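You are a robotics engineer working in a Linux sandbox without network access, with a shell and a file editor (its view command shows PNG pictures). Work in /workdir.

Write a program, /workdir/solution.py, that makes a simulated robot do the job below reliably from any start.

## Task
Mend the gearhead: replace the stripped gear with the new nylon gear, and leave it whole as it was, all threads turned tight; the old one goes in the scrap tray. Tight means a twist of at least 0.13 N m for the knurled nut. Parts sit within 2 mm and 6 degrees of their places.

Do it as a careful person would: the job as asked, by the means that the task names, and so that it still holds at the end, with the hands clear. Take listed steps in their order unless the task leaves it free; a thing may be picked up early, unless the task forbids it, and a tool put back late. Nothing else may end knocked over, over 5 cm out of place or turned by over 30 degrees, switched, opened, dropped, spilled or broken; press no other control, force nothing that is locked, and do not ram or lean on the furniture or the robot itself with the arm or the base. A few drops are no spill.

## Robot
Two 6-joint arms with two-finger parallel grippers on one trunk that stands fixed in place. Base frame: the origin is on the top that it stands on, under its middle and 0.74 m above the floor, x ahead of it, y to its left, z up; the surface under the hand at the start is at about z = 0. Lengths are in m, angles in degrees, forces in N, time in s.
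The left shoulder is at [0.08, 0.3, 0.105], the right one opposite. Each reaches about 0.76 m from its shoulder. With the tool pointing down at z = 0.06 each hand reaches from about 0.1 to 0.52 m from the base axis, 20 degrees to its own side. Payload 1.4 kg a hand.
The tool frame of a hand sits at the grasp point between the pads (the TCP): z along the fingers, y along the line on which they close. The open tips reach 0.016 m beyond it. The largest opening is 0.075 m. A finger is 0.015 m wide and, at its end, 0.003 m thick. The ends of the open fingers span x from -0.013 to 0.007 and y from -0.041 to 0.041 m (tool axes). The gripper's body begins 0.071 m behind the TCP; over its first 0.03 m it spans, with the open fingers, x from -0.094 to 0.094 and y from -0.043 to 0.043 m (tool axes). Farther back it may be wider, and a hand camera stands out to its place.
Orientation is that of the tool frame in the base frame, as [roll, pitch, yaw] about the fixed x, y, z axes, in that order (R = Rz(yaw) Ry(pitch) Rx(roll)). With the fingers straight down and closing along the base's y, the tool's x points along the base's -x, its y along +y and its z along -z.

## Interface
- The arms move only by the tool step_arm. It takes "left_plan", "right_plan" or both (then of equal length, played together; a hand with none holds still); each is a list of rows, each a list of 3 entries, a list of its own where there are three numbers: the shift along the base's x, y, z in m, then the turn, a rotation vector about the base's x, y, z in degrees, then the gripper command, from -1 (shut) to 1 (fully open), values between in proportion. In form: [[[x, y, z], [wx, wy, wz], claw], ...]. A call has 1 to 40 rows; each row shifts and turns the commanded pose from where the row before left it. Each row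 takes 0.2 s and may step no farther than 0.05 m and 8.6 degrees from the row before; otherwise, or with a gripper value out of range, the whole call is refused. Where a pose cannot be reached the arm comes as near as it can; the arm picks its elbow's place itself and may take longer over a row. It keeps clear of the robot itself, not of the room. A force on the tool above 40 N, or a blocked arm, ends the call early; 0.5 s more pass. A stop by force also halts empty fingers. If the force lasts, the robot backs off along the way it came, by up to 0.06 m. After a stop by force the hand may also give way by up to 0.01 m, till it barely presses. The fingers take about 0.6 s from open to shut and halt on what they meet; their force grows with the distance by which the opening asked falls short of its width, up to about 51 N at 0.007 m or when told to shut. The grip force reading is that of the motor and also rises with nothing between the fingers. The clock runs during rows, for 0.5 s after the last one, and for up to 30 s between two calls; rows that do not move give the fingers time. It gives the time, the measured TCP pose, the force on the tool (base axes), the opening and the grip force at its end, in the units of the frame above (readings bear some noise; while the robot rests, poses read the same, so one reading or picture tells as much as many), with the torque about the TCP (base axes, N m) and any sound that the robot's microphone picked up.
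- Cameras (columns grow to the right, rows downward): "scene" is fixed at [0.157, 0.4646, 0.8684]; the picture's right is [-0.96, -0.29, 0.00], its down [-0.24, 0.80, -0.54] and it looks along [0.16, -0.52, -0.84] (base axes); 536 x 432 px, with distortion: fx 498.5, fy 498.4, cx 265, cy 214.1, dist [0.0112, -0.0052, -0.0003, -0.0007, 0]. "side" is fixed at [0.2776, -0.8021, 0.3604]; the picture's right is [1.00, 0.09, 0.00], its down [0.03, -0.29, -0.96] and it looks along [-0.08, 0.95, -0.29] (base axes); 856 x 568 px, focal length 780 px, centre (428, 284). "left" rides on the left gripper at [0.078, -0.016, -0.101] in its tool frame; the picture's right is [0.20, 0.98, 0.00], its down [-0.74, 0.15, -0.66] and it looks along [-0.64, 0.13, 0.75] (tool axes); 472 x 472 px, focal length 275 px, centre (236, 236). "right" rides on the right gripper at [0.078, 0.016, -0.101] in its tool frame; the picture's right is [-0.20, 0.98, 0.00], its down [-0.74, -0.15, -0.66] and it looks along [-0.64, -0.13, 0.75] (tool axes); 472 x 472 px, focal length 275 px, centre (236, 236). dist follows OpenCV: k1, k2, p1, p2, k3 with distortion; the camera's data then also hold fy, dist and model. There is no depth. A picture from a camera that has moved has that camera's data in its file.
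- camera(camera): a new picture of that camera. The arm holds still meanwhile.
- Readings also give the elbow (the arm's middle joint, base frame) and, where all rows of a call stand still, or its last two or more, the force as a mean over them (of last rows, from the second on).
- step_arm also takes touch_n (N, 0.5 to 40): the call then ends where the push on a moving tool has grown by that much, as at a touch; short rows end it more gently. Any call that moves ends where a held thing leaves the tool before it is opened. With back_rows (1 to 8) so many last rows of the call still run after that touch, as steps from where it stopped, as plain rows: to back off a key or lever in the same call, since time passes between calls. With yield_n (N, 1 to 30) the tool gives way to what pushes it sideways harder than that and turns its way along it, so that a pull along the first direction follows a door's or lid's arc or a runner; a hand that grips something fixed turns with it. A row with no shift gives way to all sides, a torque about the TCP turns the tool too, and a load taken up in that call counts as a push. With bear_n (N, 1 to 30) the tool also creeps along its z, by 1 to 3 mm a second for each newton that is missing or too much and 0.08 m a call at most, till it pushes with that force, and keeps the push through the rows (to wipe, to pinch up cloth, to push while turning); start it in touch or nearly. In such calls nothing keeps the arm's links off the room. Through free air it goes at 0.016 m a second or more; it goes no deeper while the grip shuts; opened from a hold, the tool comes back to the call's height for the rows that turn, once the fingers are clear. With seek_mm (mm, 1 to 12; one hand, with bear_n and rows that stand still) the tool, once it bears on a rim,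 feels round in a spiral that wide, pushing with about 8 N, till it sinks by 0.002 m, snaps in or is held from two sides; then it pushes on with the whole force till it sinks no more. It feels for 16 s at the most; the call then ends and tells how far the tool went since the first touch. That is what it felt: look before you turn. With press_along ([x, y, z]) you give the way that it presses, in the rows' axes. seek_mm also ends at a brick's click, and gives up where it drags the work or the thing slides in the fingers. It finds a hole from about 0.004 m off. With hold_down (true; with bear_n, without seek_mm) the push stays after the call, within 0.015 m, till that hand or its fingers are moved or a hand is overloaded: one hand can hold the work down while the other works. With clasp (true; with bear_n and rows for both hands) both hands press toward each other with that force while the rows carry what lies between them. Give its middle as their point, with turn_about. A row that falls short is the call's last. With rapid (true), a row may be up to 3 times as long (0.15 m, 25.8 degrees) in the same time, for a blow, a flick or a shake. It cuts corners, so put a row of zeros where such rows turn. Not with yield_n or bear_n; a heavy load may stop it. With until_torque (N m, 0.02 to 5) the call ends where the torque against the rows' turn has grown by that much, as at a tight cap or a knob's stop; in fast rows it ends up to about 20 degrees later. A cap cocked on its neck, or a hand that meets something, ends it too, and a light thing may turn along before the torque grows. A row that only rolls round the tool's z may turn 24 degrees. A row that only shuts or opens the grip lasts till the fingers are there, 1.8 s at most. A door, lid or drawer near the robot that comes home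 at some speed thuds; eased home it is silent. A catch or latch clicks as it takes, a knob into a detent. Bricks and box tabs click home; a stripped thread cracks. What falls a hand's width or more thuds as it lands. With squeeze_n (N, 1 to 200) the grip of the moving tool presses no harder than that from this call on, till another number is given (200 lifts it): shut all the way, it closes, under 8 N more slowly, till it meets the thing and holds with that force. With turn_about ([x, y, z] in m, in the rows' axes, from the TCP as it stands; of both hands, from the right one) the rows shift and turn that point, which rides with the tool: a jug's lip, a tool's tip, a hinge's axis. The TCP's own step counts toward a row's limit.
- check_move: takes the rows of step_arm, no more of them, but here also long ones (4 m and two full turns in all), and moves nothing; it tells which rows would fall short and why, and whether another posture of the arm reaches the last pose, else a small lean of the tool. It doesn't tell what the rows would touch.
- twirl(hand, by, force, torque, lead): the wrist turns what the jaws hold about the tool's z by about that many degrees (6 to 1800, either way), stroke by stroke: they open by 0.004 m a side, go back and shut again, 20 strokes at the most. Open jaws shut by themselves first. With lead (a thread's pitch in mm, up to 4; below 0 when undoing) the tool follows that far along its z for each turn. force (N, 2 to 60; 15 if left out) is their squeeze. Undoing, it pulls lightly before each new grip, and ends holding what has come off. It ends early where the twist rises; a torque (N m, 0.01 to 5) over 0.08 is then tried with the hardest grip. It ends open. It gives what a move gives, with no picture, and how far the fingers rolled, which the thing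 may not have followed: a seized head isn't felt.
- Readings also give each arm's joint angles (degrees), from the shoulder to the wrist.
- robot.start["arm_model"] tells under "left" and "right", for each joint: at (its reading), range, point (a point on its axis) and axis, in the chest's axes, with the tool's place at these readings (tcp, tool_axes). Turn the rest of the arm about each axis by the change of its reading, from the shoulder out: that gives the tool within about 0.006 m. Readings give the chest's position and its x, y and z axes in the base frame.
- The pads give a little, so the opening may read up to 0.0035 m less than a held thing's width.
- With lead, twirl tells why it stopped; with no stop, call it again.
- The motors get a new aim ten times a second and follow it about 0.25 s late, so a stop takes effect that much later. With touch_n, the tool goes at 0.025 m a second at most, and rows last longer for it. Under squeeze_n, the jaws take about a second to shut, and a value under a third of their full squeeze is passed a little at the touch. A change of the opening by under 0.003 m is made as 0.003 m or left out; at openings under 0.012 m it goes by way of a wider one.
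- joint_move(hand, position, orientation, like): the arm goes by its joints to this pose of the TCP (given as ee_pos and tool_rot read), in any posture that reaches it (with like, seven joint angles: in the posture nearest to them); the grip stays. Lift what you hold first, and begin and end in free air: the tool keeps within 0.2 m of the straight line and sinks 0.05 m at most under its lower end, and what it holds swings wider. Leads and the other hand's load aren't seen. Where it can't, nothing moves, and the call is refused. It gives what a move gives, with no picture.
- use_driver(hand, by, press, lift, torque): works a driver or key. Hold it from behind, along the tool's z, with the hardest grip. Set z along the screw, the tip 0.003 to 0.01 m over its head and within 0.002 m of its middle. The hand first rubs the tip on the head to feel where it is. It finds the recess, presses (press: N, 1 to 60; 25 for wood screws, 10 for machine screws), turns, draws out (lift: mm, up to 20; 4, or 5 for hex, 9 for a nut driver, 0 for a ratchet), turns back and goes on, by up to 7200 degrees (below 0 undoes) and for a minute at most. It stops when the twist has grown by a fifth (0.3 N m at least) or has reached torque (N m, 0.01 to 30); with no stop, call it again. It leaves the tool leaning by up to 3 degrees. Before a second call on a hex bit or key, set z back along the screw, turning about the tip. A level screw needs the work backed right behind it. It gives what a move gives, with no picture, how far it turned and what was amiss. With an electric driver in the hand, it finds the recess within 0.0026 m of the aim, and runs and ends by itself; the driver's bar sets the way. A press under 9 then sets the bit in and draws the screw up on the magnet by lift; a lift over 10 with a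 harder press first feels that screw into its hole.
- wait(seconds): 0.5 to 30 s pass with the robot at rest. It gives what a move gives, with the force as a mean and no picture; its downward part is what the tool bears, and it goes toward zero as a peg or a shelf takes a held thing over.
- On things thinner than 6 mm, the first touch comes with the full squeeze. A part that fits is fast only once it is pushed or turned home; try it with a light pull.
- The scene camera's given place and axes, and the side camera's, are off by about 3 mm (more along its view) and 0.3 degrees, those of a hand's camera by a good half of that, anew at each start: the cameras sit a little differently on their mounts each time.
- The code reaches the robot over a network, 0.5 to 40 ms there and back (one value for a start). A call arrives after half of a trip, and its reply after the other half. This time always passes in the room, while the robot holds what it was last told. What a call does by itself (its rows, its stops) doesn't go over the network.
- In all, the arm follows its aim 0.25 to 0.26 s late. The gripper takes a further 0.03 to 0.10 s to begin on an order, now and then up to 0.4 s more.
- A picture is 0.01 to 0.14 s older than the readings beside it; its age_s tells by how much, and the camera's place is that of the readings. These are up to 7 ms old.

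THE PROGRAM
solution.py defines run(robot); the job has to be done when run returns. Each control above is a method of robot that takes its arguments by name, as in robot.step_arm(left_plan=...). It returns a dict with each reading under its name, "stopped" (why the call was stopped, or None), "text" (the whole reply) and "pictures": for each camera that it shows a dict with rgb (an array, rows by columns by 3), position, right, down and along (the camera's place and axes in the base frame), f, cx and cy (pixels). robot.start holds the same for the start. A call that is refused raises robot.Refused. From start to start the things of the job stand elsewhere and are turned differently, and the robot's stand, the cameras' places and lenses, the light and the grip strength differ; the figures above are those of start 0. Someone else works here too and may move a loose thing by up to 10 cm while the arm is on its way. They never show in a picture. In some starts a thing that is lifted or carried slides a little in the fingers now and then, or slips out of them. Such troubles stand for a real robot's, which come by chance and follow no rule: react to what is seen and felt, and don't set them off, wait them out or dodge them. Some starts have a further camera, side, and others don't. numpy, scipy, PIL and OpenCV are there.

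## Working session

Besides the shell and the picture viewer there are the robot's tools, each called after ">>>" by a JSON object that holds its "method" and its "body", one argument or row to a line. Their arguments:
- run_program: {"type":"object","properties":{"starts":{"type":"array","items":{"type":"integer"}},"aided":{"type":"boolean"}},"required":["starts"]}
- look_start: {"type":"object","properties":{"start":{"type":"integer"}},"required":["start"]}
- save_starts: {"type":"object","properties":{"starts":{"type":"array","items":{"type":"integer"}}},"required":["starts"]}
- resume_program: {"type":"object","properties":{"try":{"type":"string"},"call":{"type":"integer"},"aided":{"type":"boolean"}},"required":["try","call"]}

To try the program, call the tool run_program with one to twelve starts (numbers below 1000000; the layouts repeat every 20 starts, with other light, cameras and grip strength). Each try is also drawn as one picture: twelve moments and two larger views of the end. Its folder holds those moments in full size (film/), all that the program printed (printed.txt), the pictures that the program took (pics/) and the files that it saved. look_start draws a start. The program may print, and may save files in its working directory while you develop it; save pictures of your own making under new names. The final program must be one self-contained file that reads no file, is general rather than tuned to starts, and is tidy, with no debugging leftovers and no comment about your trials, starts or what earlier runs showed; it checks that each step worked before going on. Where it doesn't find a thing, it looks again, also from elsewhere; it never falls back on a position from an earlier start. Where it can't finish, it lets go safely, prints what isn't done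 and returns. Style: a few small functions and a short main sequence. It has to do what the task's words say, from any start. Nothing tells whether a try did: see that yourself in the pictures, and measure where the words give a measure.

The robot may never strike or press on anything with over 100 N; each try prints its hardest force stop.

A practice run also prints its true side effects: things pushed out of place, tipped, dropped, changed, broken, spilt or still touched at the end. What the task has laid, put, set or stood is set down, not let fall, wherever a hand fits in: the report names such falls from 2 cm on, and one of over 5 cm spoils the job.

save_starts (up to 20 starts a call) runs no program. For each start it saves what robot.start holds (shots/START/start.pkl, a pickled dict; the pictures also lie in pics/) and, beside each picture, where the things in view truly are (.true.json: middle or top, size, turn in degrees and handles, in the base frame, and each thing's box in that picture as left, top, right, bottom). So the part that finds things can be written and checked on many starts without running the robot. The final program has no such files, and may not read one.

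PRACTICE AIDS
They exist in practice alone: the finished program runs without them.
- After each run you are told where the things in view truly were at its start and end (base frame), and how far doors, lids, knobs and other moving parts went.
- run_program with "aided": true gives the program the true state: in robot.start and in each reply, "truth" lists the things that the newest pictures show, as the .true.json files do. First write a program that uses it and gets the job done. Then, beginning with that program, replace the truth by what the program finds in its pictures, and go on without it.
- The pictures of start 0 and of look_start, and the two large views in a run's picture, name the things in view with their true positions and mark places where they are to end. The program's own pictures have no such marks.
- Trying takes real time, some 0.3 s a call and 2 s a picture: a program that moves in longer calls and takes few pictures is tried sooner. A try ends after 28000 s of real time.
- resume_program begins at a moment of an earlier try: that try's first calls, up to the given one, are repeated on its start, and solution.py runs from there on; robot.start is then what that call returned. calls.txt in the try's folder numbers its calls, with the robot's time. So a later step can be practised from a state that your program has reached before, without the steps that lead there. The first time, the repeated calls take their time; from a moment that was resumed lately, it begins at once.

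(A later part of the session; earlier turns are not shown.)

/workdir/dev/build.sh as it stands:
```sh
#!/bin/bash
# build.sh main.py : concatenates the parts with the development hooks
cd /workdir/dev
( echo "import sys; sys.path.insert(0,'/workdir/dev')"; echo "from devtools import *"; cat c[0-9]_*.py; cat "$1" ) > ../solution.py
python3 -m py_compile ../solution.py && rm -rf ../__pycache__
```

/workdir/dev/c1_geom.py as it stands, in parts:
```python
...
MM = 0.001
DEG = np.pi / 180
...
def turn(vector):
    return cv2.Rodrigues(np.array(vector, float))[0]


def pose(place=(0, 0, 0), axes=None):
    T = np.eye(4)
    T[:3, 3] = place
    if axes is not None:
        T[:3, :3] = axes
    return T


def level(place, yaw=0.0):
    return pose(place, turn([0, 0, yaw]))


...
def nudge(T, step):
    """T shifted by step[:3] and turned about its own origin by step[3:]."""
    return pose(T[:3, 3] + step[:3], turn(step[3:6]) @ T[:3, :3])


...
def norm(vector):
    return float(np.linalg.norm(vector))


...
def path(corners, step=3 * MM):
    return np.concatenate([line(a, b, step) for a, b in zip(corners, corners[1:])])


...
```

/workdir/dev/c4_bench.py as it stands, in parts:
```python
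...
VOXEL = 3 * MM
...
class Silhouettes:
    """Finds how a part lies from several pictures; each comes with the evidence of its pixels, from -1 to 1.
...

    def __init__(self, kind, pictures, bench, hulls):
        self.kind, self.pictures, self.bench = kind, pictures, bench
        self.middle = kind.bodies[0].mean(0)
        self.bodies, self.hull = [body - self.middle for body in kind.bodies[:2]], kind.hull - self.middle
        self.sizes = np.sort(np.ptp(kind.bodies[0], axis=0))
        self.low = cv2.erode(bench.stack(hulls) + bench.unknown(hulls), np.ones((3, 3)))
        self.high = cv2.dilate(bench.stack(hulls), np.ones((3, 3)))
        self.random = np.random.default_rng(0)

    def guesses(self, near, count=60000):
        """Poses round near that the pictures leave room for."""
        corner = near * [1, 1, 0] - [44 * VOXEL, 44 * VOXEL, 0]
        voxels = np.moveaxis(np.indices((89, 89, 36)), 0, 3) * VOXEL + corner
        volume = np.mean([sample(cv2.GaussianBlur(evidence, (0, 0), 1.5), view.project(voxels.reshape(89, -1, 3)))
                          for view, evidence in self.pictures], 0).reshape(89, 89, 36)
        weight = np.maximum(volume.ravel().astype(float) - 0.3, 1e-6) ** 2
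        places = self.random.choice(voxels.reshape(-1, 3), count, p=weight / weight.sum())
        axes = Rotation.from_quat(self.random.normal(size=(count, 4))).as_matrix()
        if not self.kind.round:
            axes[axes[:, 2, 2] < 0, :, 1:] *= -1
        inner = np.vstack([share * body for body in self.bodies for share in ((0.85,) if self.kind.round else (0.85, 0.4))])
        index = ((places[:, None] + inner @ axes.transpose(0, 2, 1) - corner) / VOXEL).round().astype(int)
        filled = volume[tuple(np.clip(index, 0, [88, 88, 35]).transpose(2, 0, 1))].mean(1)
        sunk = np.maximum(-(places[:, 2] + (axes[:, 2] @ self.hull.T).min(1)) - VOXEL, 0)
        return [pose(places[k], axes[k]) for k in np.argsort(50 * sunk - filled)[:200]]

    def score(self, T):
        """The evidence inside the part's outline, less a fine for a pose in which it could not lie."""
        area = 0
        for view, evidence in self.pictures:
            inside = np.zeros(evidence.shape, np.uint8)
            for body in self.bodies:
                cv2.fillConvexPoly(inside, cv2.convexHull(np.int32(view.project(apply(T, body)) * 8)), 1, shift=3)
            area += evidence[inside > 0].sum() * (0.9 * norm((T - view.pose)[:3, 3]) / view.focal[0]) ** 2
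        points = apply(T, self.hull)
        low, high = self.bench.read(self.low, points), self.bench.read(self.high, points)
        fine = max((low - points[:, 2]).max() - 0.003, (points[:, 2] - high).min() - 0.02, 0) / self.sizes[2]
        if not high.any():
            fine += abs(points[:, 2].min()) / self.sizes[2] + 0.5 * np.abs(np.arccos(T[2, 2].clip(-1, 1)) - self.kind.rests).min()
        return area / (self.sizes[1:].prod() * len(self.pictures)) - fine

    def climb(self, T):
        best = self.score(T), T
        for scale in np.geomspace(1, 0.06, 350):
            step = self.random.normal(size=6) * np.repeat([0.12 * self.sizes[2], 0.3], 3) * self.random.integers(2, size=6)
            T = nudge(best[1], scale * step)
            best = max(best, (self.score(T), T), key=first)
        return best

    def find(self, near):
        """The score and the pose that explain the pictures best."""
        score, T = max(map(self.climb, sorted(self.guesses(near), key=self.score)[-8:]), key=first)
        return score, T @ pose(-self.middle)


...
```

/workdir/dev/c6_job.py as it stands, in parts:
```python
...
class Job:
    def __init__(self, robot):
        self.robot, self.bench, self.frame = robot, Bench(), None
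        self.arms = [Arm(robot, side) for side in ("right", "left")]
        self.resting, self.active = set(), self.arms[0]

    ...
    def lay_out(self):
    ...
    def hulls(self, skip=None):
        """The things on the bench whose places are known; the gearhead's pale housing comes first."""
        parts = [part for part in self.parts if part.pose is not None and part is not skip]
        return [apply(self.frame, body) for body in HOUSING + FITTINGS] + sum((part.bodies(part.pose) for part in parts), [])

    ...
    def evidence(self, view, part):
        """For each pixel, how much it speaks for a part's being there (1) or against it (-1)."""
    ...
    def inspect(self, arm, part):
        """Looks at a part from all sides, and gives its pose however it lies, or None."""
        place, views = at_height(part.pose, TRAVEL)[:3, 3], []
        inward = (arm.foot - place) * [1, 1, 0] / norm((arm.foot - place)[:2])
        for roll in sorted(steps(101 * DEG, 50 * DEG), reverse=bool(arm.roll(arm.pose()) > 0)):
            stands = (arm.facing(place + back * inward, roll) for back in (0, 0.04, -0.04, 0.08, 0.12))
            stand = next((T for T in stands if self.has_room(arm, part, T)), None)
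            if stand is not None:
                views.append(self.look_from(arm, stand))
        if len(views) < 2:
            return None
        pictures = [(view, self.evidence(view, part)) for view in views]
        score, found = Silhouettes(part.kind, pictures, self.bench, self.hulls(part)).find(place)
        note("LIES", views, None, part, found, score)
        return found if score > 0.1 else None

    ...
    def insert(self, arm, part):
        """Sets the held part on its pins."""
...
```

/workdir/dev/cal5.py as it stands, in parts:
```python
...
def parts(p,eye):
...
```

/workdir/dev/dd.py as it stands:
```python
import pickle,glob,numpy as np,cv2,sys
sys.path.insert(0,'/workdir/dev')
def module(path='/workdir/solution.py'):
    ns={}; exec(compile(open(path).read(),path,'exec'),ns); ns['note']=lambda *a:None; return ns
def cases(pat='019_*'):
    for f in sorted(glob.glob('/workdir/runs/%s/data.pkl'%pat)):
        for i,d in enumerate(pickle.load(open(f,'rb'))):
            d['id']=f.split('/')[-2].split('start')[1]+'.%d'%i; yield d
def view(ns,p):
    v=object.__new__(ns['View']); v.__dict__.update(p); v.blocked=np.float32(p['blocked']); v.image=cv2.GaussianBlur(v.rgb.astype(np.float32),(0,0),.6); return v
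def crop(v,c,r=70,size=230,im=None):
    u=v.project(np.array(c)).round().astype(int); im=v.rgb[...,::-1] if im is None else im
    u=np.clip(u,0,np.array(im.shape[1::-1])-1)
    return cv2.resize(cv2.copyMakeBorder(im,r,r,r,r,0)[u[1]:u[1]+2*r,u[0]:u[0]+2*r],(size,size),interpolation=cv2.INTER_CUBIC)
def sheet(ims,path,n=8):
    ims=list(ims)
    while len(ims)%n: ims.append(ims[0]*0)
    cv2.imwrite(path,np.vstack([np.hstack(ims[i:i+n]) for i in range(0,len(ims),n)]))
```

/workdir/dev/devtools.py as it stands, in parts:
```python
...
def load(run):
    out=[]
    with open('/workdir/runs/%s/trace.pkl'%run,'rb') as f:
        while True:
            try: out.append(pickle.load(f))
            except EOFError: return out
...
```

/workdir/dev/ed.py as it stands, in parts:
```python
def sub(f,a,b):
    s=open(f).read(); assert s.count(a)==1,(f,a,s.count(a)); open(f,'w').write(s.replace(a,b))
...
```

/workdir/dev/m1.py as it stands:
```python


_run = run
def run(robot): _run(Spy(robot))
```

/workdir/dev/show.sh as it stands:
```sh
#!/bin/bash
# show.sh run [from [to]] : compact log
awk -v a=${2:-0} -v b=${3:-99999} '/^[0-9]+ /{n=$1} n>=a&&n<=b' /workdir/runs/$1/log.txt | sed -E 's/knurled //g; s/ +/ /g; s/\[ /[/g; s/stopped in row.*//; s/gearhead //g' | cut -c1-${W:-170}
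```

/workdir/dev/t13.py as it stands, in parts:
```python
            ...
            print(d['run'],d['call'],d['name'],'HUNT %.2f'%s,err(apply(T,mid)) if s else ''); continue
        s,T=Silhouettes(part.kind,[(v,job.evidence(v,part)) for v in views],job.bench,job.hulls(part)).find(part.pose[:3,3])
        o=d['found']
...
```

View /workdir/pics/z6.png

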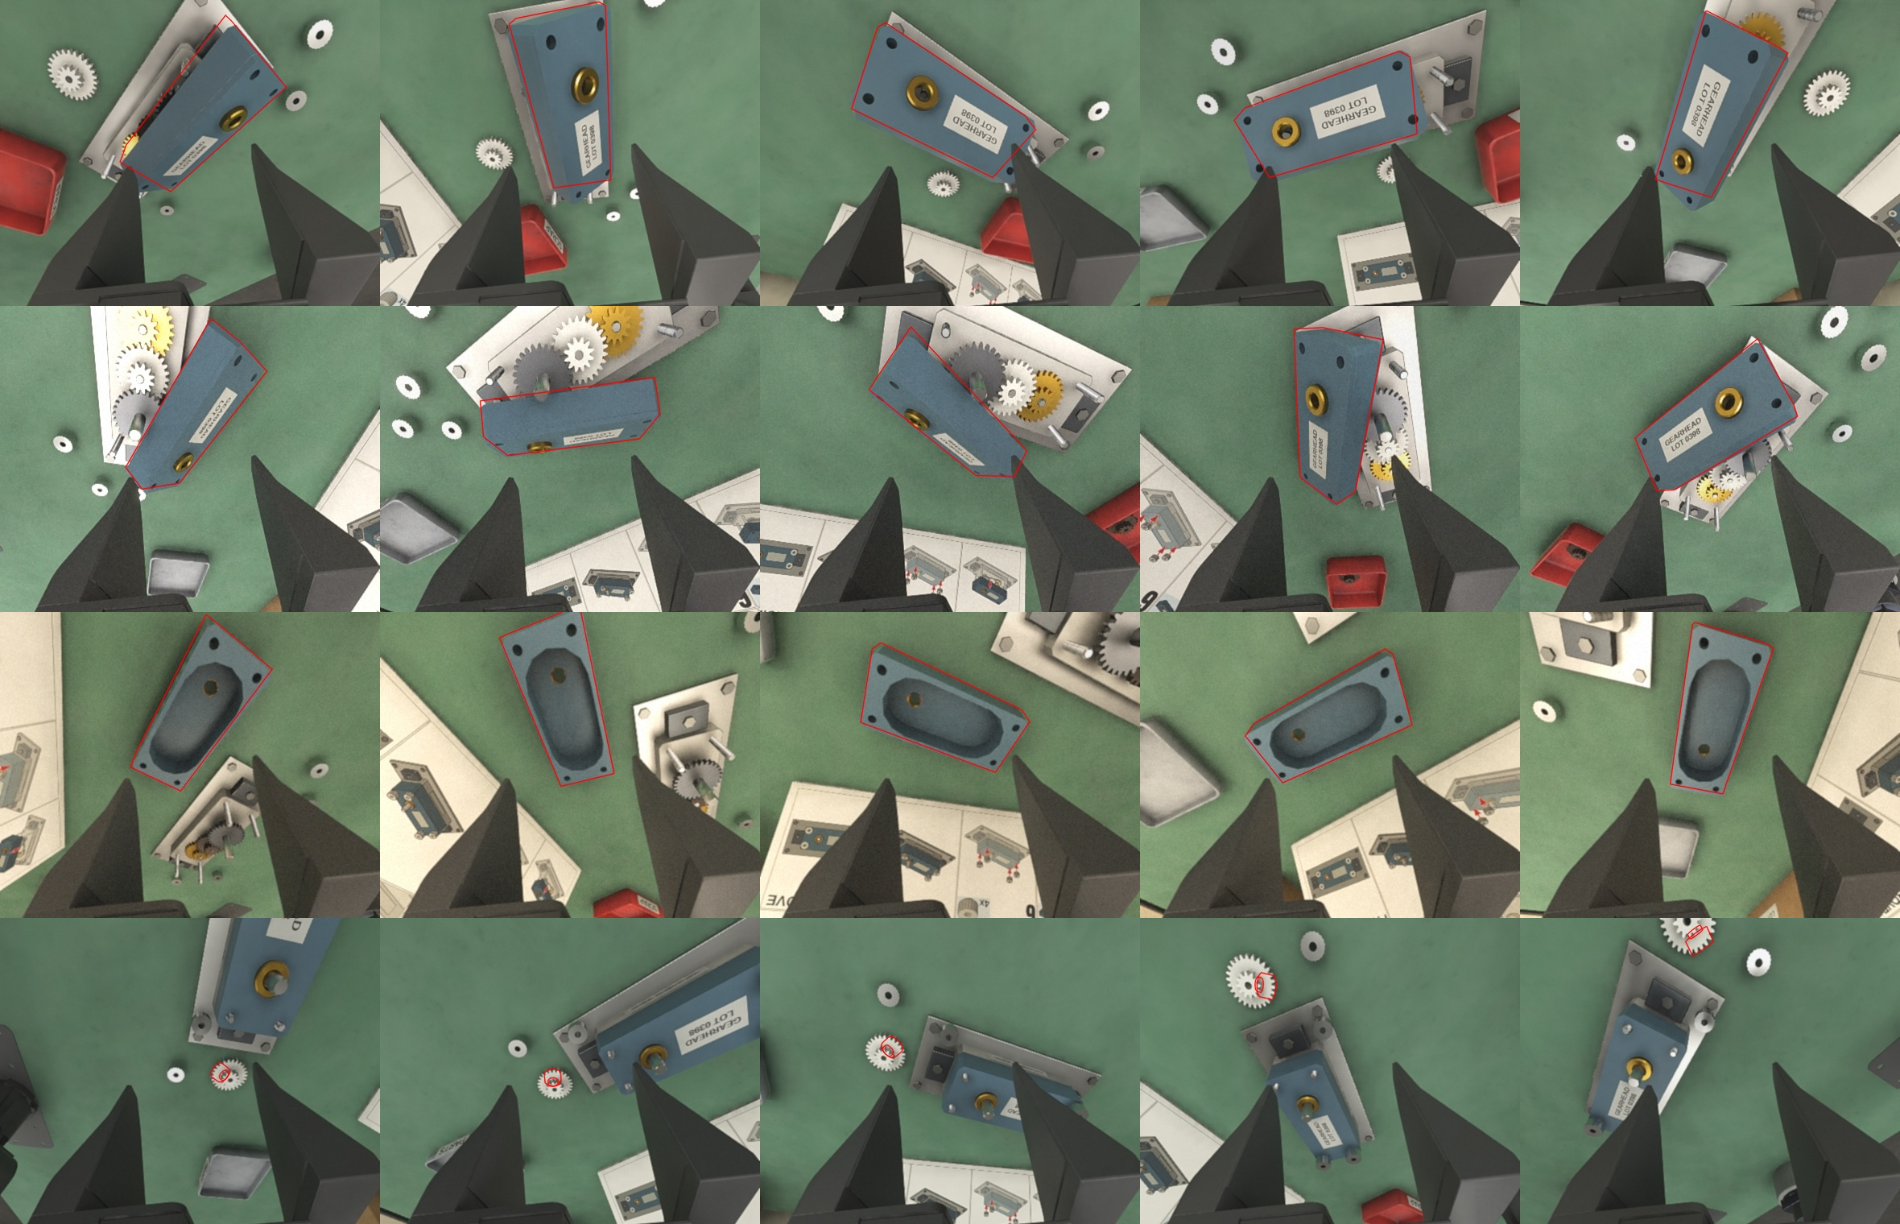

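```bash
cd /workdir; ls -t dev/*.py | head -20; cat dev/d1.py | head -70; cat dev/ed.py; python3 dev/dumplies.py 027_start155 027_start147 027_start149 027_start154 027_start144 2>&1 | tail
```

```text
dev/m3.py
dev/unused.py
dev/ends.py
dev/c6_job.py
dev/t13.py
dev/c4_bench.py
dev/c2_arm.py
dev/c1_geom.py
dev/t12.py
dev/dumplies.py
dev/fake.py
dev/devtools.py
dev/c5_nut.py
dev/c3_model.py
dev/p2.py
dev/p1.py
dev/dd.py
dev/d1.py
dev/inject.py
dev/m2.py


# development only: opens the fingers on the way, to see how dropped parts land
DROP = dict(row=None, rng=None)
_play = Arm.play
def play(self, rows, **options):
    if self.load is not None and DROP['row'] is not None:
        moving = [k for k, (step, jaws) in enumerate(rows) if norm(step[:3]) > 0]
        if len(moving) > DROP['row']:
            k = moving[DROP['row']]; DROP['row'] = None
            wide = min(OPEN, self.load.kind.width + 0.008)
            rows = rows[:k] + [(step, wide) for step, _ in rows[k:k + 2]]
            log('@@@@@ injected drop of', self.load.name)
        else:
            DROP['row'] -= len(moving)
    return _play(self, rows, **options)
Arm.play = play

NAMES = {'nut': 'knurled nut', 'cover': 'gearhead cover', 'new gear': 'new nylon gear'}
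def run(robot):
    rng = np.random.default_rng(int(robot.start['pictures']['scene']['rgb'].sum()))
    robot = Spy(robot); job = Job(robot); job.survey(); data = []
    def pack(v): return dict(rgb=v.rgb, pose=v.pose, focal=v.focal, centre=v.centre, lens=v.lens, blocked=v.blocked > .5)
    def shoot(arm, truth):
        out = []
        for roll in np.array([80, 0, -80]) * DEG:
            job.stand(arm, roll); arm.move(OPEN); job.sight(arm); out.append(pack(job.view)); truth.append(robot.last.get('truth', []))
        return out
    def trial(part, rows):
        arm = job.arm_for(part)
        before = shoot(arm, [])
        if part.fitted:
            if part.kind is NUT:
                job.remove(arm, part); DROP['row'] = int(rng.integers(*rows))
            else: DROP['row'] = int(rng.integers(*rows))
        else:
            job.fetch(arm, part); DROP['row'] = int(rng.integers(*rows))
        try:
            job.remove(arm, part); job.park(arm); log('NO DROP'); DROP['row'] = None; return None
        except Mishap as m: log('mishap', m)
        was = arm.pose() @ part.hold; arm.load = None
        arm.travel(arm.pose(), OPEN); robot.wait(seconds=2)
        truth = []; after = shoot(arm, truth)
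        fixed = [pack(v) for v in job.overviews()]; truth.append(robot.last.get('truth', []))
        name = NAMES.get(part.name, part.name); known = [p.pose[:3, 3] for p in job.nuts if p.pose is not None and part.kind is NUT]
        found = [t for T in truth for t in T if t['name'] == name and all(norm(np.array(t['centre'][:2]) - k[:2]) > .008 for k in known)]
        t = found[-1] if found else None; close = []
        if t:
            c = np.array(t['centre']); rel = apply(inverse(job.frame), c)
            print(part.name, 'from', (apply(inverse(job.frame), was[:3, 3]) * 1000).round(), 'to', (rel * 1000).round(), 'tilt', t['tilt'], 'yaw', t['yaw'])
            hand = job.nearest(level(c))
            if .16 < norm((c - hand.foot)[:2]) < .43:
                for roll in np.array([-60, 30]) * DEG:
                    job.use(hand).travel(hand.facing(c, roll), OPEN); job.sight(hand); close.append(pack(job.view))
            part.pose = level([*c[:2], 0], job_yaw(t, part))
        else: print(part.name, 'lost')
        data.append(dict(name=part.name, before=before, after=after, close=close, fixed=fixed, truth=t, frame=job.frame, was=was,
                         parts=[(p.name, p.pose, p.fitted, p.seat) for p in job.parts], index=job.parts.index(part), bare=job.bench.bare.copy()))
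        save('data', data)
        return rel if t else np.ones(3)
    def job_yaw(t, part): return (t['yaw'] + 90) * DEG
    def on_gearhead(rel): return rel is not None and abs(rel[0]) < .04 and abs(rel[1]) < .08
    try:
        for nut in job.nuts:
            rel = trial(nut, (0, 9))
            if rel is not None and norm(rel[:2] - apply(inverse(job.frame), nut.seat[:3, 3])[:2]) < .003:
                nut.fitted, nut.pose = True, nut.seat; job.do(job.take_off, nut)
        if rng.random() < .3:
            if on_gearhead(trial(job.cover, (7, 18))): return
        else: job.do(job.take_off, job.cover)
def sub(f,a,b):
    s=open(f).read(); assert s.count(a)==1,(f,a,s.count(a)); open(f,'w').write(s.replace(a,b))
def cut(f,a,b,new):
    s=open(f).read(); i=s.index(a); j=s.index(b,i) if b else len(s); open(f,'w').write(s[:i]+new+s[j:])
027_start147 09 Trouble('the cover cannot be picked up') 15
The cover has slipped from the fingers; trying again
027_start149 04 ok 3
027_start154 06 ok 1
The output gear has slipped from the fingers; trying again
027_start154 08 ok 6
The cover has slipped from the fingers; trying again
027_start154 09 ok 13
The cover has slipped from the fingers; trying again
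027_start144 04 Trouble('the cover cannot be picked up') 12
```

```bash
cd /workdir; python3 - <<'E'
import sys; sys.path.insert(0,'dev')
import devtools
tr=devtools.load('027_start155')
st=tr[0][2]
import pprint
print(st['arm_model']['right']['range'])
for x in tr[300][2]['truth']: print(x)
E
grep -h "=== checkpoint 0[49]" runs/027_start1{44,47,55,49}/log.txt; bash dev/show.sh 027_start155 222 242
```

```text
[[-148.0, 173.0], [-88.0, 118.0], [0.0, 0.0], [2.0, 175.0], [-88.0, 88.0], [2.0, 178.0], [-118.0, 118.0]]
{'name': 'gearhead cover', 'centre': [0.305, -0.062, 0.058], 'size': [0.136, 0.058, 0.034], 'yaw': -91.0, 'tilt': 42, 'foot_top_z': [0.026, 0.091]}
{'name': 'brass gear', 'centre': [0.32, 0.0, 0.031], 'size': [0.042, 0.042, 0.013], 'yaw': -86.0, 'tilt': 0, 'foot_top_z': [0.025, 0.038]}
{'name': 'new nylon gear', 'centre': [0.406, -0.01, 0.008], 'size': [0.042, 0.042, 0.015], 'yaw': -64.0, 'tilt': 0, 'foot_top_z': [0.0, 0.015]}
{'name': 'output gear', 'centre': [0.319, -0.06, 0.051], 'size': [0.044, 0.044, 0.052], 'yaw': -90.0, 'tilt': 4, 'foot_top_z': [0.023, 0.079]}
{'name': 'knurled nut', 'centre': [0.27, 0.108, 0.007], 'size': [0.019, 0.019, 0.013], 'yaw': 116.0, 'tilt': 0, 'foot_top_z': [0.0, 0.013]}
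{'name': 'knurled nut', 'centre': [0.239, 0.067, 0.007], 'size': [0.019, 0.019, 0.013], 'yaw': 41.0, 'tilt': 0, 'foot_top_z': [0.0, 0.013]}
{'name': 'knurled nut', 'centre': [0.271, -0.172, 0.007], 'size': [0.019, 0.019, 0.013], 'yaw': 43.0, 'tilt': 0, 'foot_top_z': [0.0, 0.013]}
{'name': 'knurled nut', 'centre': [0.239, -0.131, 0.007], 'size': [0.019, 0.019, 0.013], 'yaw': 133.0, 'tilt': 0, 'foot_top_z': [0.0, 0.013]}
{'name': 'stripped gear', 'centre': [0.32, -0.03, 0.039], 'size': [0.042, 0.042, 0.015], 'yaw': -93.0, 'tilt': 0, 'foot_top_z': [0.032, 0.047]}
{'name': 'scrap', 'top': [0.411, 0.149, 0.004], 'size': [0.124, 0.094], 'yaw': -77.0}
{'name': 'scrap tray', 'centre': [0.411, 0.149, 0.018], 'size': [0.13, 0.1, 0.035], 'yaw': -77.0, 'tilt': 0, 'foot_top_z': [0.0, 0.035]}
{'name': 'gearhead leaflet', 'centre': [0.599, 0.1, 0.133], 'size': [0.42, 0.193, 0.265], 'yaw': -88.0, 'tilt': 0, 'foot_top_z': [0.0, 0.265]}
{'name': 'parts tray', 'centre': [0.39, -0.36, 0.01], 'size': [0.13, 0.1, 0.02], 'yaw': -90.0, 'tilt': 0, 'foot_top_z': [0.0, 0.02]}
=== checkpoint 04 after call 228
=== checkpoint 04 after call 227
=== checkpoint 09 after call 482
=== checkpoint 04 after call 229
=== checkpoint 04 after call 226
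=== checkpoint 09 after call 502
222 step l n1 d[0.7 -0.6 -3. ] w[0. 0. 0.2] g0.0 -> t368/896 [231.4 51.8 26.8] F [0.1, -0.2, 0.4] Mz -0.02 o17.1 gf51 
 truth: nut [239, 68, 11] t2 y41
223 step l n1 d[0.1 0.3 -3. ] w[0.1 0.1 0.2] g0.0 -> t369/898 [232.1 51.7 23.4] F [-0.2, -0.2, 0.6] Mz -0.01 o17.1 gf51 
 truth: nut [239, 67, 8] t2 y41
224 step l n1 d[0.1 0.6 -3. ] w[0.1 0. 0.2] g0.0 -> t370/899 [232.7 52.4 21.7] F [0.1, -0.7, 4.5] Mz -0.02 o17.1 gf51 
 truth: nut [239, 67, 7] t2 y41
225 step l n1 d[-0.1 0.3 -3. ] w[0.1 0. 0.2] g0.0 -> t370/901 [232.4 52.2 21.6] F [0.4, 0.3, 4.4] Mz -0.03 o17.1 gf51 
226 step l n1 d[-0.1 0.4 -3. ] w[0.1 0. 0.2] g0.0 -> t371/903 [232.3 52.2 21.4] F [0.1, 0.3, 5.9] Mz -0.07 o17.1 gf52 
227 step l n1 d[-0. 0.3 -3. ] w[0.1 0. 0.1] g0.0 -> t372/905 [232.6 52.5 21.2] F [0.3, -1.5, 10.9] Mz -0.01 o17.1 gf51 
228 step l n1 d[-0.5 -1.3 6.1] w[-0.2 -0.1 -0.9] g0.0 -> t373/906 [231.7 52. 21.9] F [0.0, -0.8, 3.0] Mz 0.0 o17.1 gf51 
 # set down -0.38
229 step l n4 d[0. 0.4 30.1] w[0. -0. 0.] g27.1 -> t374/909 [230.4 54. 43.2] F [-1.5, 2.7, -1.4] Mz 0.02 o27.0 gf0 
 truth: nut [239, 67, 7] t0 y41
=== checkpoint 04 after call 229
===== take off cover
230 step l n10 d[31.6 281.4 78.1] w[-0.9 1.6 99. ] g27.1 -> t377/912 [262.6 334.2 123.5] F [2.4, 0.9, 1.5] Mz -0.02 o27.0 gf0 
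231 step r n8 d[58.3 281.5 1.4] w[0.5 -1.3 98.3] g75.0 -> t379/915 [322. -46.2 126.3] F [-2.5, -2.8, -1.8] Mz -0.01 o75.1 gf0 
232 camera right
 # locate share 0.87 n 255 [-0.1 0.6 -0.7 0.3 -1.4 -1.5] 267
 # at [1.51 -18.7 125.19]
233 step r n2 d[-2. 1.2 -48.2] w[-0.2 0.1 0.5] g75.0 -> t380/918 [320.1 -45. 78.8] F [2.2, 2.0, 1.4] Mz 0.04 o75.1 gf0 
234 camera right
 # locate share 0.73 n 215 [0.1 -0.3 -0.6 -0.7 0. -1.3] 225
 # at [-0.17 -19.06 77.14]
235 step r n2 d[-0. 1.4 -21.1] w[0.1 -0.1 0.2] g75.0 -> t381/921 [321.1 -43.1 58.8] F [0.2, 0.1, 0.9] Mz -0.02 o75.1 gf0 
236 step r n1 d[-0.6 -0.2 -3.9] w[0.1 -0.1 0.1] g75.0 -> t382/922 [319.9 -44.5 53.1] F [0.3, 0.2, 0.7] Mz -0.01 o75.1 gf0 
237 step r n1 d[0.3 0.9 0.4] w[0.2 -0.2 0. ] g75.0 -> t382/923 [319.8 -44.5 53. ] F [-0.1, 0.0, 0.0] Mz 0.0 o75.1 gf0 
238 step r n1 d[0.2 0.7 0.5] w[0.2 -0.2 0. ] g75.0 -> t383/924 [319. -42.7 52.3] F [-2.7, -2.0, -1.0] Mz 0.02 o75.1 gf0 
 # take [1.53 -0.86 1.39]
239 step r n2 d[0. 0. 0.] w[0. 0. 0.] g0.0 -> t384/927 [319.8 -42.2 52. ] F [-0.44, -0.45, 0.1] Mz 0.02 o57.7 gf50 
240 camera right
 # hold share 0.87 n 109 [-0.5 -0.1 -0.1 -0.8 -0.5 -5.3] [-16.489 -0.09 26.106] [0.171 -0.11 ]
241 step r n10 d[0.4 -0.6 45. ] w[-0. -0. -0.] g0.0 -> t387/935 [319.7 -42.8 88.2] F [-1.2, -0.7, -3.3] Mz 0.02 o57.7 gf51 
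 truth: cover [320, -30, 77] t1 y-90
 # carry [121.8 121.8 121.64 121.48 105.81 59.65 59.48 59.32]
242 step r n9 d[-146.1 -69.1 -36.6] w[-0.2 0.7 -0.5] g0.0 -> t389/939 [256.2 -75.3 120.3] F [0.2, 0.7, 1.0] Mz -0.01 o0.0 gf37 
 truth: cover [304, -62, 59] t41 y-89 | output gear [319, -60, 51] t4 y-90
 # MISHAP the cover has slipped from the fingers
```

```bash
cd /workdir; ls -la dev/lies_027*; cat > dev/t14.py <<'E'
"""cover: score along the roll about the long axis"""
from dd import *
import time,devtools
ns=module(); globals().update({k:v for k,v in ns.items() if not k.startswith('__') and k not in('run','log','load','save')})
class Rb:
    class Refused(Exception): pass
data=pickle.load(open('/workdir/dev/lies_%s.pkl'%sys.argv[1],'rb')); r=Rb(); r.start=pickle.load(open('/workdir/runs/%s/trace.pkl'%data[0]['run'],'rb'))[2]
d=[d for d in data if d['name']=='cover' and d['kind']=='lies'][int(sys.argv[2])]
job=Job(r); job.frame=d['frame']; job.bench.bare=d['bare'].copy(); job.lay_out()
for p,(n,T,fi,s) in zip(job.parts,d['parts']): p.pose,p.fitted=T,fi
part=job.parts[d['index']]; views=[view(ns,p) for p in d['views']]
t=d['truth']['gearhead cover']; print(t,job.frame[:3,3])
S=Silhouettes(part.kind,[(v,job.evidence(v,part)) for v in views],job.bench,job.hulls(part))
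for roll in range(-60,61,15):
    T=level(t['centre'],np.radians(t['yaw']+90))@pose(axes=turn([0,np.radians(roll),0]))
    best=max((S.score(nudge(T,np.r_[x,y,z,0,0,0]*MM)),x,y,z) for x in range(-9,10,3) for y in range(-9,10,3) for z in range(-18,7,3))
    s,T2=S.climb(nudge(T,np.r_[best[1:],0,0,0]*MM))
    print(roll,np.round(best,2),'climb %.2f'%s,(T2[:3,3]*1000).round(),'tilt %.0f'%(np.arccos(T2[2,2])/DEG))
ims=[np.uint8((e+1)*127)[:380] for v,e in S.pictures]
cv2.imwrite('/workdir/pics/z7.png',cv2.resize(np.hstack(ims),None,fx=.8,fy=.8))
E
cd dev; python3 t14.py 027_start155 1
```

```text
-rw-r--r-- 1 agent agent 54246138 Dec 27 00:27 dev/lies_027_start144.pkl
-rw-r--r-- 1 agent agent 67808330 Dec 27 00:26 dev/lies_027_start147.pkl
-rw-r--r-- 1 agent agent 13562705 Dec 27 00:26 dev/lies_027_start149.pkl
-rw-r--r-- 1 agent agent 58772394 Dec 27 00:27 dev/lies_027_start154.pkl
-rw-r--r-- 1 agent agent 40683064 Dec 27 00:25 dev/lies_027_start155.pkl
{'name': 'gearhead cover', 'centre': [0.304, -0.062, 0.059], 'size': [0.136, 0.058, 0.034], 'yaw': -89.0, 'tilt': 41, 'foot_top_z': [0.024, 0.093]} [ 0.318 -0.035 -0.   ]
-60 [ 0.71  0.   -6.   -6.  ] climb 0.80 [305. -68.  48.] tilt 38
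-45 [ 0.79  0.   -6.   -6.  ] climb 0.80 [306. -68.  48.] tilt 33
-30 [  0.79   3.    -6.   -15.  ] climb 0.80 [305. -67.  49.] tilt 32
-15 [  0.79   0.    -6.   -15.  ] climb 0.81 [306. -68.  40.] tilt 5
0 [  0.8   3.   -6.  -18. ] climb 0.80 [307. -68.  41.] tilt 4
15 [  0.79   3.    -3.   -15.  ] climb 0.80 [307. -67.  42.] tilt 10
30 [ 0.72  3.   -6.   -6.  ] climb 0.81 [306. -68.  41.] tilt 3
45 [ 0.61  3.   -6.   -3.  ] climb 0.80 [307. -67.  41.] tilt 10
60 [ 0.5 -3.  -6.  -6. ] climb 0.81 [306. -67.  42.] tilt 4
```

View /workdir/pics/z7.png

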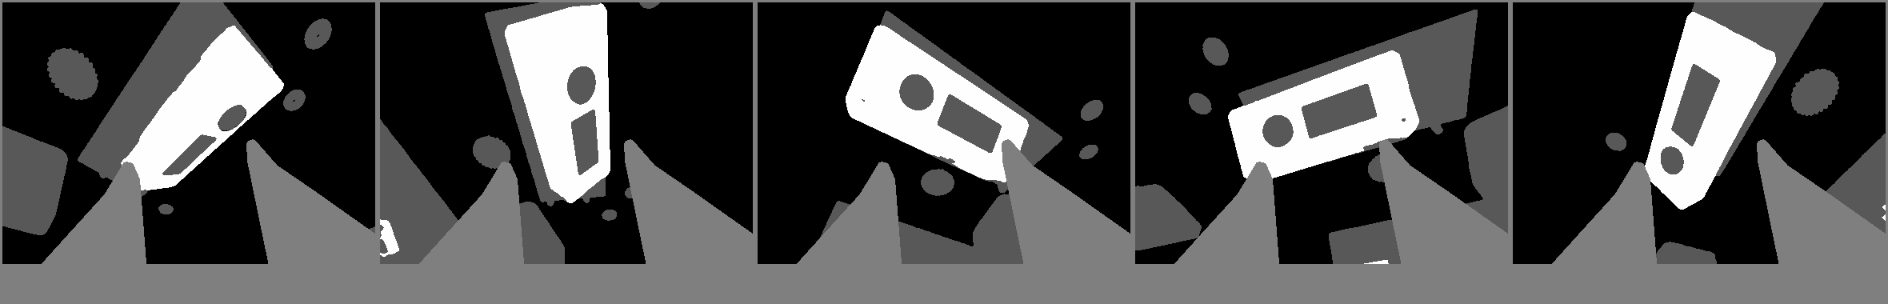

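```bash
cd /workdir/dev; python3 - <<'E'
from ed import *
f='c4_bench.py'
sub(f,'''    def __init__(self, kind, pictures, bench, hulls):
        self.kind, self.pictures, self.bench = kind, pictures, bench
''','''    def __init__(self, kind, pictures, bench, hulls, near):
        self.kind, self.pictures, self.bench, self.near = kind, pictures, bench, near * [1, 1, 0]
''')
sub(f,'''    def guesses(self, near, count=60000):
        """Poses round near that the pictures leave room for."""
        corner = near * [1, 1, 0] - [44 * VOXEL, 44 * VOXEL, 0]
''','''    def guesses(self, count=60000):
        """Poses that the pictures leave room for."""
        corner = self.near - [44 * VOXEL, 44 * VOXEL, 0]
''')
sub(f,"(0.9 * norm((T - view.pose)[:3, 3]) / view.focal[0]) ** 2","(0.85 * norm(self.near - view.pose[:3, 3]) / view.focal[0]) ** 2")
sub(f,"def find(self, near):","def find(self):")
sub(f,"self.guesses(near)","self.guesses()")
sub('c6_job.py',"Silhouettes(part.kind, pictures, self.bench, self.hulls(part)).find(place)","Silhouettes(part.kind, pictures, self.bench, self.hulls(part), place).find()")
sub('t13.py',"job.hulls(part)).find(part.pose[:3,3])","job.hulls(part),part.pose[:3,3]).find()")
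sub('t14.py',"job.hulls(part))","job.hulls(part),part.pose[:3,3])")
E
bash build.sh m1.py; (python3 t13.py 02[123] cover > /tmp/a.txt &) ; python3 t13.py 027_start1[45][5749] cover 6 | cut -c1-150; sleep 20; cat /tmp/a.txt | cut -c1-150
```

```text
027_start144 253 cover centre err 102/177 | old 1.05 err 5/177 t0 | new 0.81 err 3/177 t0 [441. -28.   1.]
027_start144 265 cover centre err 17/177 | old 1.13 err 5/177 t0 | new 1.15 err 4/177 t2 [440. -28.   3.]
027_start144 298 cover centre err 17/177 | old 1.08 err 3/177 t0 | new 1.09 err 3/177 t1 [372. -99.   2.]
027_start144 329 cover centre err 16/177 | old 1.07 err 2/177 t0 | new 1.09 err 2/177 t1 [372. -95.   2.]
027_start144 361 cover centre err 16/177 | old 1.08 err 3/177 t0 | new 1.09 err 3/177 t1 [372. -94.   2.]
027_start144 393 cover centre err 16/177 | old 1.08 err 3/177 t0 | new 1.09 err 2/177 t1 [372. -96.   2.]
027_start147 511 cover centre err 52/48 | old 0.74 err 7/48 t47 | new 0.84 err 5/48 t48 [ 351. -111.   25.]
027_start147 525 cover centre err 38/48 | old 0.79 err 8/48 t45 | new 0.93 err 6/48 t47 [ 351. -111.   24.]
027_start147 539 cover centre err 38/48 | old 0.78 err 8/48 t46 | new 0.93 err 5/48 t48 [ 352. -110.   26.]
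027_start149 252 cover centre err 81/24 | old 0.75 err 16/24 t2 | new 1.11 err 5/24 t23 [307. -81.  55.]
027_start149 264 cover centre err 73/24 | old 0.76 err 11/24 t11 | new 1.25 err 4/24 t24 [306. -81.  58.]
027_start149 298 cover centre err 17/0 | old 0.73 err 4/0 t0 | new 0.73 err 4/0 t0 [119. -82.   1.]
027_start155 258 cover centre err 77/41 | old 0.73 err 16/41 t20 | new 0.95 err 8/41 t38 [314. -68.  42.]
027_start155 270 cover centre err 59/41 | old 0.81 err 18/41 t2 | new 1.15 err 7/41 t39 [313. -68.  44.]
027_start155 290 cover centre err 58/42 | old 0.80 err 15/42 t22 | new 1.13 err 6/42 t44 [314. -67.  45.]
027_start155 300 cover centre err 58/42 | old 0.80 err 17/42 t2 | new 1.14 err 6/42 t42 [314. -67.  45.]
027_start155 325 cover centre err 59/42 | old 0.80 err 18/42 t9 | new 1.14 err 6/42 t40 [314. -67.  45.]
027_start155 335 cover centre err 59/42 | old 0.80 err 19/42 t5 | new 1.13 err 6/42 t39 [314. -67.  45.]
021_start105 419 cover centre err 42/4 | old 0.83 err 8/4 t1 | new 0.86 err 7/4 t3 [ 230. -123.    5.]
021_start105 429 cover centre err 21/4 | old 0.75 err 7/4 t5 | new 0.77 err 7/4 t5 [ 231. -123.    4.]
021_start111 413 cover centre err 46/4 | old 0.81 err 4/4 t1 | new 0.84 err 2/4 t4 [ 130. -100.    4.]
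021_start111 425 cover centre err 20/4 | old 0.75 err 3/4 t3 | new 0.77 err 2/4 t9 [ 132. -101.    7.]
021_start111 455 cover centre err 20/3 | old 0.78 err 4/3 t2 | new 0.81 err 1/3 t3 [117. -79.   5.]
021_start111 485 cover centre err 20/3 | old 0.78 err 2/3 t4 | new 0.81 err 2/3 t2 [116. -80.   4.]
021_start111 518 cover centre err 20/3 | old 0.79 err 3/3 t4 | new 0.82 err 2/3 t3 [117. -78.   6.]
021_start111 549 cover centre err 20/3 | old 0.77 err 3/3 t2 | new 0.80 err 1/3 t4 [118. -80.   5.]
021_start111 582 cover centre err 20/3 | old 0.79 err 2/3 t3 | new 0.82 err 1/3 t3 [117. -78.   5.]
021_start111 614 cover centre err 20/3 | old 0.78 err 4/3 t2 | new 0.81 err 2/3 t3 [118. -79.   4.]
021_start111 645 cover centre err 20/3 | old 0.78 err 3/3 t3 | new 0.81 err 2/3 t3 [117. -80.   6.]
021_start111 678 cover centre err 20/3 | old 0.79 err 3/3 t4 | new 0.82 err 2/3 t4 [117. -79.   5.]
021_start111 701 cover centre err 20/3 | old 0.79 err 3/3 t2 | new 0.82 err 1/3 t2 [118. -78.   5.]
021_start111 732 cover centre err 20/3 | old 0.79 err 3/3 t3 | new 0.82 err 2/3 t2 [117. -80.   5.]
021_start111 763 cover centre err 20/3 | old 0.79 err 4/3 t4 | new 0.81 err 2/3 t2 [117. -80.   4.]
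021_start111 796 cover centre err 20/3 | old 0.78 err 3/3 t4 | new 0.81 err 3/3 t3 [118. -77.   5.]
021_start111 826 cover centre err 20/3 | old 0.78 err 4/3 t2 | new 0.81 err 3/3 t2 [116. -80.   4.]
021_start111 859 cover centre err 20/3 | old 0.80 err 4/3 t3 | new 0.82 err 2/3 t2 [117. -82.   5.]
021_start111 890 cover centre err 20/3 | old 0.79 err 3/3 t3 | new 0.82 err 2/3 t2 [117. -80.   5.]
021_start111 922 cover centre err 20/3 | old 0.79 err 4/3 t2 | new 0.82 err 3/3 t2 [116. -80.   4.]
021_start111 954 cover centre err 20/3 | old 0.78 err 4/3 t3 | new 0.81 err 2/3 t2 [118. -80.   6.]
021_start111 985 cover centre err 20/3 | old 0.79 err 4/3 t2 | new 0.81 err 2/3 t5 [116. -80.   6.]
021_start111 1018 cover centre err 20/3 | old 0.78 err 4/3 t4 | new 0.82 err 2/3 t2 [118. -79.   6.]
021_start111 1048 cover centre err 20/3 | old 0.79 err 5/3 t2 | new 0.81 err 3/3 t1 [114. -81.   6.]
022_start113 251 cover centre err 68/12 | old 0.77 err 9/12 t12 | new 1.04 err 6/12 t11 [ 258. -111.   42.]
```

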